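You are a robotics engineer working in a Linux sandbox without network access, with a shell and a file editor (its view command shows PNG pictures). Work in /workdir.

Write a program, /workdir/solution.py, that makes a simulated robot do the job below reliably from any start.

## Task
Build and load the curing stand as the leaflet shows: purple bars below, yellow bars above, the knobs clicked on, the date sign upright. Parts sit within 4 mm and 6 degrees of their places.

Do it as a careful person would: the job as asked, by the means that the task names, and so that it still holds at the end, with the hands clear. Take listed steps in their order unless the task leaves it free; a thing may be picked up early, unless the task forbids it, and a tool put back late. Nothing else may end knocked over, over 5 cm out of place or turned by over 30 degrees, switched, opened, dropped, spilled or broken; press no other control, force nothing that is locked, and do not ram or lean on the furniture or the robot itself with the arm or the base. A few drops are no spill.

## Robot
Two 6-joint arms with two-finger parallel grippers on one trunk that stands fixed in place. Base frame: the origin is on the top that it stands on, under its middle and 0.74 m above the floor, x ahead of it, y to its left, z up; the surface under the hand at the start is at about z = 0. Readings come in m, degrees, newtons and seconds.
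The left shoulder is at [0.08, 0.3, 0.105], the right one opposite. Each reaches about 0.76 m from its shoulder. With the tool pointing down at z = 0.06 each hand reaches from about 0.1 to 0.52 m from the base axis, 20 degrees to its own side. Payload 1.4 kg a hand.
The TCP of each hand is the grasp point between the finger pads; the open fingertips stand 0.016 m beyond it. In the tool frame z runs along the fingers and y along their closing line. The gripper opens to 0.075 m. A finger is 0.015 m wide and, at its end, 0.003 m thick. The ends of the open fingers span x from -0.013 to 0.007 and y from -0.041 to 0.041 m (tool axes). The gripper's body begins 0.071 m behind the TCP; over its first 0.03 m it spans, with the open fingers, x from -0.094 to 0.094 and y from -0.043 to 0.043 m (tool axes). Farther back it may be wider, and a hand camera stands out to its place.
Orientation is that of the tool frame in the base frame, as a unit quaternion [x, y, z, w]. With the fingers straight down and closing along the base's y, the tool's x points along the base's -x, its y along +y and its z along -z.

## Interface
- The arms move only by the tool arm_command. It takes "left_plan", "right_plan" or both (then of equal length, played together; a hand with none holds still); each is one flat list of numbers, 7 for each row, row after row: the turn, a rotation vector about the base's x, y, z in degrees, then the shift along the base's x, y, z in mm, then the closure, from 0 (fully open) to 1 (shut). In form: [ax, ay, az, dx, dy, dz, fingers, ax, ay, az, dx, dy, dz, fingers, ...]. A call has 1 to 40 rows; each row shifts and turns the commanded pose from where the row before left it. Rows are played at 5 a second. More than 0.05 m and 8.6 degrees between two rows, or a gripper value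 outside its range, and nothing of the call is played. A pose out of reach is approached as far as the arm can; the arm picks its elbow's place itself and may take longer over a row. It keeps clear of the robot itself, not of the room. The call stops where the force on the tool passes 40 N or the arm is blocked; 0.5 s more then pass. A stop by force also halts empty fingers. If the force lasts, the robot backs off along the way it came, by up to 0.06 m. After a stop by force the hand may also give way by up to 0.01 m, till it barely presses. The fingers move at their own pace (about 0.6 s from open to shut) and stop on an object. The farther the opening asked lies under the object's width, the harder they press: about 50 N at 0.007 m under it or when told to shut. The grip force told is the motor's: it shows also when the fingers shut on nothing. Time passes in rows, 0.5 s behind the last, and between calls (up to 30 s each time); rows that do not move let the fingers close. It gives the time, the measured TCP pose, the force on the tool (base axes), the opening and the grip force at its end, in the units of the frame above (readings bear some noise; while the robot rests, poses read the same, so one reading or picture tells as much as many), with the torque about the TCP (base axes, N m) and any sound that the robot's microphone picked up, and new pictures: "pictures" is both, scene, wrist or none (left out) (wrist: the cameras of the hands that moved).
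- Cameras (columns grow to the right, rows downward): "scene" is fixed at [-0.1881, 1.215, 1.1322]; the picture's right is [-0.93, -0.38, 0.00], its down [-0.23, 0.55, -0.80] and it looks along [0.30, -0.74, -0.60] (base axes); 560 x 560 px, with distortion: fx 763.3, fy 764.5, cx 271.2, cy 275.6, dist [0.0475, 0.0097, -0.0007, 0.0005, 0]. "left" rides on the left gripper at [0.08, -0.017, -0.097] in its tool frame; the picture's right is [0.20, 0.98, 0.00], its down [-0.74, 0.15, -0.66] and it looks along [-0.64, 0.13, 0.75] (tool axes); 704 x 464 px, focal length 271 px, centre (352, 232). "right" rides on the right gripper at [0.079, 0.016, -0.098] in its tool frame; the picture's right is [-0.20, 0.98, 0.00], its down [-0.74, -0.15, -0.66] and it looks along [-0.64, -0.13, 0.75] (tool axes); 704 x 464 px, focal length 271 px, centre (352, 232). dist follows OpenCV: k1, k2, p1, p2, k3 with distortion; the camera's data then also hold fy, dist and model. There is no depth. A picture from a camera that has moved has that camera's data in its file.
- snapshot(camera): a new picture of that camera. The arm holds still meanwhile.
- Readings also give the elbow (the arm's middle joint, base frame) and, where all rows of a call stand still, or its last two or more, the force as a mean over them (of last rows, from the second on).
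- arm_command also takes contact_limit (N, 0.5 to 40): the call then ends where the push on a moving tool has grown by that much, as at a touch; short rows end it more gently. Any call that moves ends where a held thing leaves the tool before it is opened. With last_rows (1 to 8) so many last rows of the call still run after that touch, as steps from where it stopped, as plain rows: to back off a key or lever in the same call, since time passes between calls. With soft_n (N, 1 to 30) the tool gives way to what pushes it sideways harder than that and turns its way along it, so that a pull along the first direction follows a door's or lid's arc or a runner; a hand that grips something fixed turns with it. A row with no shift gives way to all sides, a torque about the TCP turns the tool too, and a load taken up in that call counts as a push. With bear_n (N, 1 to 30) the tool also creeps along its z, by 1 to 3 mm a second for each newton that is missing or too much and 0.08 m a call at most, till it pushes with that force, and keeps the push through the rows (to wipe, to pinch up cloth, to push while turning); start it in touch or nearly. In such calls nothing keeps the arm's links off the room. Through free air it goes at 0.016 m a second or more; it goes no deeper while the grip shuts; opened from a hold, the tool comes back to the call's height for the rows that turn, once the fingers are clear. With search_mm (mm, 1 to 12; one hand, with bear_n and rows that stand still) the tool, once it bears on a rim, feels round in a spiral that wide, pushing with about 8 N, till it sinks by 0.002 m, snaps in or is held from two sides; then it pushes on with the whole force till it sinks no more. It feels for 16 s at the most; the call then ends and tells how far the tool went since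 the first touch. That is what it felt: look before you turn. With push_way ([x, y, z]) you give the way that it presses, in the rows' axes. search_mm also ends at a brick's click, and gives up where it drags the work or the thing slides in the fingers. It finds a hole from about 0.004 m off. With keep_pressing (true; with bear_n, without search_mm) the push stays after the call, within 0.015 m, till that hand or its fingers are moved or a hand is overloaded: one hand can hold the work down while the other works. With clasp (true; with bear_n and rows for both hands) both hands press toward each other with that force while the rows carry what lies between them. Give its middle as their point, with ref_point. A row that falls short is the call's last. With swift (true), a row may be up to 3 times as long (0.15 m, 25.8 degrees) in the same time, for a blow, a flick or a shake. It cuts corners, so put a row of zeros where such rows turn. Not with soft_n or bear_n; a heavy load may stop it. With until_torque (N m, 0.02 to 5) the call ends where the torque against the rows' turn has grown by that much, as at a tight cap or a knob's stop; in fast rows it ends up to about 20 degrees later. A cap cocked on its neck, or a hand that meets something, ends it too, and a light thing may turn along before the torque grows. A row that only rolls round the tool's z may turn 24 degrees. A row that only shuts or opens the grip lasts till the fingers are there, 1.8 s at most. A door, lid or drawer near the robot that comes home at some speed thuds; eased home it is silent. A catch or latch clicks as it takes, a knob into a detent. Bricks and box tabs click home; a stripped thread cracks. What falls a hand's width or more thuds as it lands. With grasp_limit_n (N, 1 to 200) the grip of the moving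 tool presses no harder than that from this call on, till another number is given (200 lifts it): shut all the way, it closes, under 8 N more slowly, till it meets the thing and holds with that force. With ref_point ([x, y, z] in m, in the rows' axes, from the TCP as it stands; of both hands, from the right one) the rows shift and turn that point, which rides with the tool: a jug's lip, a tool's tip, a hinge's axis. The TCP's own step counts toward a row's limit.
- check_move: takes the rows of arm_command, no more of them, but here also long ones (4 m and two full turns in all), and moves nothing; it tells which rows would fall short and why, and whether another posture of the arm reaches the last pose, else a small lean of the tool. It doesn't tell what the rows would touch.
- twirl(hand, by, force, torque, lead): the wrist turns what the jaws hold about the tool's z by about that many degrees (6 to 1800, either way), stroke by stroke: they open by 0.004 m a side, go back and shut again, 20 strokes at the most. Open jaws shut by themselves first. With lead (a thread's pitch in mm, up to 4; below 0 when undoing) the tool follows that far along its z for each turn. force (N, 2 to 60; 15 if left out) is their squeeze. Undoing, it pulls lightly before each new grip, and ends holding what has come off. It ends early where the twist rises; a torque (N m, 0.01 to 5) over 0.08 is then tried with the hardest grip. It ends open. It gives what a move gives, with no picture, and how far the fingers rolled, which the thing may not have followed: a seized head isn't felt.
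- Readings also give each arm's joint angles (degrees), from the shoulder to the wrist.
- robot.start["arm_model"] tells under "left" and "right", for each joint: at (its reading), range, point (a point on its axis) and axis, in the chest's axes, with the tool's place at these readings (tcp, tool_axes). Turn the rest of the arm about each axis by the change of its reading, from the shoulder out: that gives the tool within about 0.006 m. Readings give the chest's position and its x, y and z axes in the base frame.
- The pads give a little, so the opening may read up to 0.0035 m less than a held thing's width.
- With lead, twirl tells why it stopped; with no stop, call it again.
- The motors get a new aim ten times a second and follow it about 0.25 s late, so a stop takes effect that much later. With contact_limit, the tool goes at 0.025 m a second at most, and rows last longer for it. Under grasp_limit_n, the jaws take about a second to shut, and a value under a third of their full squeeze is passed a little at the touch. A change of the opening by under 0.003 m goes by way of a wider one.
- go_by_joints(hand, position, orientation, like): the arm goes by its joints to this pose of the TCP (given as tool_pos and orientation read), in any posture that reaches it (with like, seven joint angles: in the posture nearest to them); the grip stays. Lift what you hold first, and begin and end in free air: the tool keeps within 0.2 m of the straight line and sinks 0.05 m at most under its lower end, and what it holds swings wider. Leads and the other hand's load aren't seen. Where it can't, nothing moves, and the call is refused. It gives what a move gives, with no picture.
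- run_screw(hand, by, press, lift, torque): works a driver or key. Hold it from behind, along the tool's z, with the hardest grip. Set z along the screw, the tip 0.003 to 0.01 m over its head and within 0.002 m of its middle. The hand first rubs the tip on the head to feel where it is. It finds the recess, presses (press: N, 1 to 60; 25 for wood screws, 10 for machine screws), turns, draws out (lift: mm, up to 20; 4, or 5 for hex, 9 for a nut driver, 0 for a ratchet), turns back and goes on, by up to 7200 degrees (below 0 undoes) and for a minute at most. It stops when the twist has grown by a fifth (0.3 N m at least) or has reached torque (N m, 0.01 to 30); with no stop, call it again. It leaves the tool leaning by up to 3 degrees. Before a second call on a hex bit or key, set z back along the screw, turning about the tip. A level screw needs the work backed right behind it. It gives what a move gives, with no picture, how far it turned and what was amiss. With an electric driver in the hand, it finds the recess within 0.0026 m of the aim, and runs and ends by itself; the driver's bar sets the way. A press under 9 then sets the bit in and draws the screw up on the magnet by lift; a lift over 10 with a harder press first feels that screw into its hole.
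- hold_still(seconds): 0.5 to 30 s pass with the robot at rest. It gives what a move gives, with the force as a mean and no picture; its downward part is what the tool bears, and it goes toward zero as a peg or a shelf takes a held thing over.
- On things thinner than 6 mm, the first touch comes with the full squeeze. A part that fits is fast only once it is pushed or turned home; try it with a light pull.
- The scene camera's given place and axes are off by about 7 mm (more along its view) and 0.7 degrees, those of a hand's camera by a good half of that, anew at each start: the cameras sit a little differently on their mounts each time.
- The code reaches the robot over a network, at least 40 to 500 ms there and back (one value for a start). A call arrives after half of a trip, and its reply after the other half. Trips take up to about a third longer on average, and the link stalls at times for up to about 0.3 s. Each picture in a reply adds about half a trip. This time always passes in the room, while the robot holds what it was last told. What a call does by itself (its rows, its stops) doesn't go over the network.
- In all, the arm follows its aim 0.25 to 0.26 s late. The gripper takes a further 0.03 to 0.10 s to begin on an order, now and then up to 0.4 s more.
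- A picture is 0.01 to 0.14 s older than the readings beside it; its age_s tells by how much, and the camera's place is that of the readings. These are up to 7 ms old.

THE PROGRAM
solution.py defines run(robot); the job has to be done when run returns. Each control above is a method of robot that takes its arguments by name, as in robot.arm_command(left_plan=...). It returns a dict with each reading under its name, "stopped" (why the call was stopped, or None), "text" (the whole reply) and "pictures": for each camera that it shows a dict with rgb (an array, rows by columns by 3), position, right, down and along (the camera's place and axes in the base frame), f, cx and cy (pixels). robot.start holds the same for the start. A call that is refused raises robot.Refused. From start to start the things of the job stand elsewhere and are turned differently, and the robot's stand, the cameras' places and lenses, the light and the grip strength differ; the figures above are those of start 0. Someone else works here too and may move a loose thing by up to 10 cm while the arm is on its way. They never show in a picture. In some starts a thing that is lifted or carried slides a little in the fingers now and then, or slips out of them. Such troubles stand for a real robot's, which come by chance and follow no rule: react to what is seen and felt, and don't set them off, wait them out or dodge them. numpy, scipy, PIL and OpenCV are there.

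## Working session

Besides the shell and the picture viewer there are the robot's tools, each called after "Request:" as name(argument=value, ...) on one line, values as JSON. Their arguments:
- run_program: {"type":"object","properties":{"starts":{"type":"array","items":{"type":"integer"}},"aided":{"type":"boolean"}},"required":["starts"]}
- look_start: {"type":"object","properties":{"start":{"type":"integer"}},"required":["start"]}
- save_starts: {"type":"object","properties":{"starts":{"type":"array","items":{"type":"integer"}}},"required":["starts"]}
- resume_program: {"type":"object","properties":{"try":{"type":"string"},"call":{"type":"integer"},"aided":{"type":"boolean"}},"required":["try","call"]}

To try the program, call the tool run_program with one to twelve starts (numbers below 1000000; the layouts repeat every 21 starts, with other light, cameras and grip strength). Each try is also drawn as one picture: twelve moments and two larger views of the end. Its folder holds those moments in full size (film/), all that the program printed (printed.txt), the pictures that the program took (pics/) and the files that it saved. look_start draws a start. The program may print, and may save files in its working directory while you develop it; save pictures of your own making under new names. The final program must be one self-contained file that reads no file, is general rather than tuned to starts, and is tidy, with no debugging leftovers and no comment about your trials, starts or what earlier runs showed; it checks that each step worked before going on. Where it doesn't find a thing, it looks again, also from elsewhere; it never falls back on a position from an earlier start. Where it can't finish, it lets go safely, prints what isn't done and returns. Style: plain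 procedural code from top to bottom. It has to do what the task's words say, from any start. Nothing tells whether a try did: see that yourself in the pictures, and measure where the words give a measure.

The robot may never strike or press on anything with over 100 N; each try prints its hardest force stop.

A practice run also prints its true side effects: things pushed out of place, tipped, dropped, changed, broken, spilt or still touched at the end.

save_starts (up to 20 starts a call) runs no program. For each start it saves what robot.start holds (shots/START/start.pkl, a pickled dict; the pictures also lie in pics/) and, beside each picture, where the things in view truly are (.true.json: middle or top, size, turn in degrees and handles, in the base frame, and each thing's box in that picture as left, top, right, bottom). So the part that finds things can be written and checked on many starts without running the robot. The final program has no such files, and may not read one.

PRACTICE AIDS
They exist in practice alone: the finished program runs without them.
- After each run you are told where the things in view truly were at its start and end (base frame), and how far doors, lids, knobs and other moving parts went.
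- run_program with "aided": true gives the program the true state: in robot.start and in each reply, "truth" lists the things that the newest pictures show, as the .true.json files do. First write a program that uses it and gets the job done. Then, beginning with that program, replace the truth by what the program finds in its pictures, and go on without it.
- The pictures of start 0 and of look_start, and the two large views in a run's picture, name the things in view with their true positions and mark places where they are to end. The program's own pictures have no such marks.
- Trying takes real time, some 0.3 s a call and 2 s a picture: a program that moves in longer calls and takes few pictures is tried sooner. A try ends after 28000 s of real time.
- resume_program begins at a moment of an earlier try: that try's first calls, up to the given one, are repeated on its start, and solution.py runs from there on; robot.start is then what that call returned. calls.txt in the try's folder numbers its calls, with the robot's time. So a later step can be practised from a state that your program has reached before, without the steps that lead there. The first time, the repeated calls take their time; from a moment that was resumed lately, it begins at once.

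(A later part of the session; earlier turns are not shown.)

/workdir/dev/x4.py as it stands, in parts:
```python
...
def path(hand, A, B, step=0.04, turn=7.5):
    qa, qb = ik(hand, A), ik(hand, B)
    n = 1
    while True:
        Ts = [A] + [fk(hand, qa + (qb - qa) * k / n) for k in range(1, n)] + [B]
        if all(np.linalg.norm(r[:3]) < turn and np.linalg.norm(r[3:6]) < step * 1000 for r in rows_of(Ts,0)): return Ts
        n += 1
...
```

Request:
run_program(starts=[164,149,154], aided=false)

```text
start 164: the program ran to its end; ended at 2590 s after 751 calls; force stops 0; side effects: none; picture: runs/025_start164/film.png
truly, at the start (base frame, m): curing stand base middle [0.295, 0.178, 0.013], turned -82.0 degrees; slatted deck middle [0.454, 0.165, 0.009], turned -90.0 degrees; corner post middle [0.387, -0.058, 0.069], turned -88.0 degrees; corner post middle [0.389, -0.108, 0.069], turned -88.0 degrees; corner post middle [0.391, -0.158, 0.069], turned -88.0 degrees; corner post middle [0.393, -0.208, 0.069], turned -88.0 degrees; new lavender soap bar middle [0.264, 0.387, 0.03], turned 90.0 degrees; new lavender soap bar middle [0.211, 0.427, 0.03], turned -103.0 degrees; new lavender soap bar middle [0.455, 0.541, 0.03], turned 92.0 degrees; new calendula soap bar middle [0.278, -0.014, 0.03], turned 2.0 degrees; new calendula soap bar middle [0.257, -0.088, 0.03], turned 9.0 degrees; new calendula soap bar middle [0.151, -0.115, 0.03], turned 51.0 degrees; new calendula soap bar middle [0.527, -0.036, 0.03], turned -7.0 degrees; date sign middle [0.371, 0.496, 0.031], turned -72.0 degrees; post knob middle [0.387, 0.379, 0.011], turned 56.0 degrees; post knob middle [0.286, 0.621, 0.011], turned -151.0 degrees
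truly, at the end (base frame, m): curing stand base middle [0.296, 0.178, 0.013], turned -83.0 degrees; slatted deck middle [0.311, 0.18, 0.117], turned -83.0 degrees; corner post middle [0.254, 0.296, 0.069], turned -24.0 degrees; corner post middle [0.367, 0.065, 0.069], turned -64.0 degrees; corner post middle [0.286, 0.054, 0.069], turned -43.0 degrees; new lavender soap bar middle [0.3, 0.252, 0.05], turned -172.0 degrees; new lavender soap bar middle [0.313, 0.155, 0.05], turned -172.0 degrees; new lavender soap bar middle [0.319, 0.108, 0.05], turned 8.0 degrees; new lavender soap bar middle [0.307, 0.203, 0.05], turned -172.0 degrees; new calendula soap bar middle [0.322, 0.11, 0.15], turned 8.0 degrees; new calendula soap bar middle [0.314, 0.156, 0.15], turned 8.0 degrees; new calendula soap bar middle [0.309, 0.204, 0.15], turned -172.0 degrees; new calendula soap bar middle [0.301, 0.253, 0.15], turned 8.0 degrees; date sign middle [0.237, 0.172, 0.031], turned -83.0 degrees; post knob middle [0.367, 0.065, 0.132], turned -16.0 degrees; post knob middle [0.286, 0.054, 0.132], turned 88.0 degrees
Trouble: the knob part is not where it was
Trouble: the left arm was stopped: stopped in row 15 (left hand): the held thing left the tool; the commanded pose is now the measured one
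Trouble: the left arm was stopped: stopped in row 11 (left hand): the held thing left the tool; the commanded pose is now the measured one
The stand is built and loaded.

start 149: the program ran to its end; ended at 2465 s after 729 calls; force stops 0; side effects: none; picture: runs/025_start149/film.png
truly, at the start (base frame, m): curing stand base middle [0.301, 0.176, 0.013], turned -87.0 degrees; slatted deck middle [0.455, 0.18, 0.009], turned -90.0 degrees; corner post middle [0.409, -0.049, 0.069], turned -95.0 degrees; corner post middle [0.404, -0.099, 0.069], turned -95.0 degrees; corner post middle [0.4, -0.149, 0.069], turned -95.0 degrees; corner post middle [0.395, -0.199, 0.069], turned -95.0 degrees; new lavender soap bar middle [0.271, 0.372, 0.03], turned -9.0 degrees; new lavender soap bar middle [0.418, 0.393, 0.03], turned -127.0 degrees; new lavender soap bar middle [0.229, 0.437, 0.03], turned 13.0 degrees; new lavender soap bar middle [0.176, 0.538, 0.03], turned -109.0 degrees; new calendula soap bar middle [0.111, 0.038, 0.03], turned -5.0 degrees; new calendula soap bar middle [0.507, -0.025, 0.03], turned -83.0 degrees; new calendula soap bar middle [0.141, -0.131, 0.03], turned -24.0 degrees; new calendula soap bar middle [0.258, -0.159, 0.03], turned 117.0 degrees; date sign middle [0.328, 0.469, 0.031], turned -73.0 degrees; post knob middle [0.446, 0.558, 0.011], turned 133.0 degrees
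truly, at the end (base frame, m): curing stand base middle [0.301, 0.176, 0.013], turned -87.0 degrees; slatted deck middle [0.316, 0.177, 0.117], turned -87.0 degrees; corner post middle [0.351, 0.301, 0.069], turned -67.0 degrees; corner post middle [0.268, 0.297, 0.069], turned -29.0 degrees; new lavender soap bar middle [0.313, 0.249, 0.05], turned 3.0 degrees; new lavender soap bar middle [0.319, 0.104, 0.05], turned -177.0 degrees; new lavender soap bar middle [0.315, 0.153, 0.05], turned 3.0 degrees; new lavender soap bar middle [0.313, 0.201, 0.05], turned -177.0 degrees; new calendula soap bar middle [0.32, 0.105, 0.15], turned -177.0 degrees; new calendula soap bar middle [0.313, 0.25, 0.15], turned 3.0 degrees; new calendula soap bar middle [0.316, 0.201, 0.15], turned 3.0 degrees; new calendula soap bar middle [0.318, 0.153, 0.15], turned -177.0 degrees; date sign middle [0.072, -0.135, 0.002], turned 99.0 degrees; post knob middle [0.28, 0.053, 0.132], turned 34.0 degrees; post knob middle [0.351, 0.301, 0.132], turned 20.0 degrees; post knob middle [0.268, 0.297, 0.132], turned 137.0 degrees
Trouble: the left arm was stopped: stopped in row 1 (left hand): the held thing left the tool; the commanded pose is now the measured one
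Trouble: no hand can move a sign part
Trouble: no hand can move a sign part
Trouble: no hand can move a sign part
Trouble: no hand can move a sign part
Not done: 1 x sign

start 154: the program ran to its end; ended at 2345 s after 675 calls; force stops 0; side effects: none; picture: runs/025_start154/film.png
truly, at the start (base frame, m): curing stand base middle [0.312, -0.078, 0.013], turned -90.0 degrees; slatted deck middle [0.455, -0.07, 0.009], turned -90.0 degrees; corner post middle [0.411, -0.282, 0.069], turned -97.0 degrees; corner post middle [0.405, -0.331, 0.069], turned -97.0 degrees; corner post middle [0.398, -0.381, 0.069], turned -97.0 degrees; corner post middle [0.392, -0.43, 0.069], turned -97.0 degrees; new lavender soap bar middle [0.176, 0.018, 0.03], turned 1.0 degrees; new lavender soap bar middle [0.29, 0.161, 0.03], turned 9.0 degrees; new lavender soap bar middle [0.08, 0.005, 0.03], turned -98.0 degrees; new lavender soap bar middle [0.211, 0.39, 0.03], turned 68.0 degrees; new calendula soap bar middle [0.301, -0.357, 0.03], turned 78.0 degrees; new calendula soap bar middle [0.23, -0.303, 0.03], turned -64.0 degrees; new calendula soap bar middle [0.218, -0.474, 0.03], turned -3.0 degrees; new calendula soap bar middle [0.512, -0.368, 0.03], turned 174.0 degrees; date sign middle [0.407, 0.214, 0.031], turned -109.0 degrees; post knob middle [0.493, 0.242, 0.011], turned -76.0 degrees
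truly, at the end (base frame, m): curing stand base middle [0.312, -0.078, 0.013], turned -90.0 degrees; slatted deck middle [0.327, -0.078, 0.117], turned -90.0 degrees; corner post middle [0.286, 0.044, 0.069], turned 53.0 degrees; corner post middle [0.286, -0.2, 0.069], turned -69.0 degrees; corner post middle [0.367, -0.2, 0.069], turned -32.0 degrees; new lavender soap bar middle [0.328, -0.151, 0.05], turned 0.0 degrees; new lavender soap bar middle [0.327, -0.005, 0.05], turned 0.0 degrees; new lavender soap bar middle [0.328, -0.102, 0.05], turned 0.0 degrees; new lavender soap bar middle [0.325, -0.054, 0.05], turned 0.0 degrees; new calendula soap bar middle [0.328, -0.102, 0.15], turned 1.0 degrees; new calendula soap bar middle [0.326, -0.006, 0.15], turned 0.0 degrees; new calendula soap bar middle [0.327, -0.055, 0.15], turned 0.0 degrees; new calendula soap bar middle [0.328, -0.149, 0.15], turned 180.0 degrees; date sign middle [0.254, -0.077, 0.031], turned 90.0 degrees; post knob middle [0.286, 0.044, 0.132], turned -36.0 degrees; post knob middle [0.368, 0.044, 0.132], turned 179.0 degrees
Trouble: the right arm was stopped: stopped in row 20 (right hand): the held thing left the tool; the commanded pose is now the measured one
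The stand is built and loaded.
```

```bash
cd /workdir; cmp solution.py runs/025_start154/solution.py && echo same; grep -n "truth\|open(\|dbg" solution.py | grep -v "_open\|open_" | head -3; python - <<'EOF'
s=open('tmp/meas023.py').read()
R='''R={
164:dict(b=(.296,.178,-83),d=(.311,.18,-83),p=[(.254,.296),(.367,.065),(.286,.054)],l=[(.3,.252,8),(.313,.155,8),(.319,.108,8),(.307,.203,8)],y=[(.322,.11,8),(.314,.156,8),(.309,.204,8),(.301,.253,8)],s=(.237,.172,-83),b0=(.295,.178)),
154:dict(b=(.312,-.078,-90),d=(.327,-.078,-90),p=[(.286,.044),(.286,-.2),(.367,-.2)],l=[(.328,-.151,0),(.327,-.005,0),(.328,-.102,0),(.325,-.054,0)],y=[(.328,-.102,1),(.326,-.006,0),(.327,-.055,0),(.328,-.149,0)],s=(.254,-.077,90),b0=(.312,-.078)),
}
'''
exec(s[:s.index('R={')]+R+s[s.index('def ang'):])
from PIL import Image, ImageDraw
import glob,os
W=Image.new('RGB',(3*480,716))
for i,s in enumerate([164,149,154]):
    f=sorted(glob.glob(f'runs/025_start{s}/film/*.png'))[-1]
    im=Image.open(f).convert('RGB').crop((80,0,560,400)); ImageDraw.Draw(im).text((5,5),str(s),fill=(255,0,0)); W.paste(im,(i*480,0))
    P=sorted(glob.glob(f'runs/025_start{s}/pics/*.png'),key=lambda f:int(os.path.basename(f).split('_')[0]))
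    W.paste(Image.open(P[-1]).convert('RGB').rotate(180).resize((480,316)),(i*480,400))
W.save('tmp/ends025.png')
EOF
for r in 024_start130 024_start140 024_start142 024_start143 024_start145 024_start146 024_start153 025_start164 025_start149 025_start154; do echo -n "$r $(grep -c 'left the tool' runs/$r/printed.txt); "; done
```

```text
same
164 deck 0.7 posts 1.7 purple 1.8 yellow 3.3 sign [ -1.2 -73.8] turn 1 base moved 1
154 deck 0.5 posts 0.5 purple 1.8 yellow 1.8 sign [ -1.  -72.5] turn 1 base moved 0
024_start130 2; 024_start140 1; 024_start142 2; 024_start143 0; 024_start145 0; 024_start146 0; 024_start153 0; 025_start164 2; 025_start149 1; 025_start154 1; 
```

View /workdir/tmp/ends025.png

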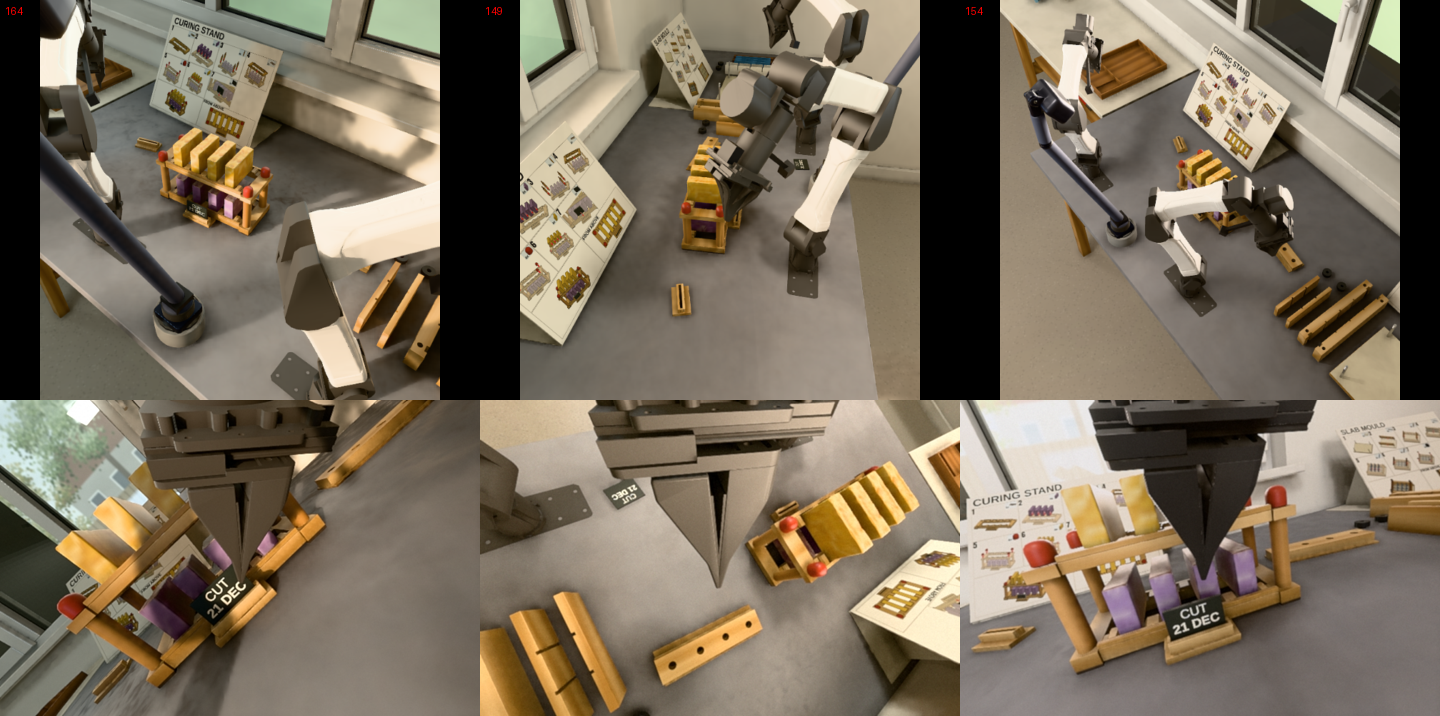

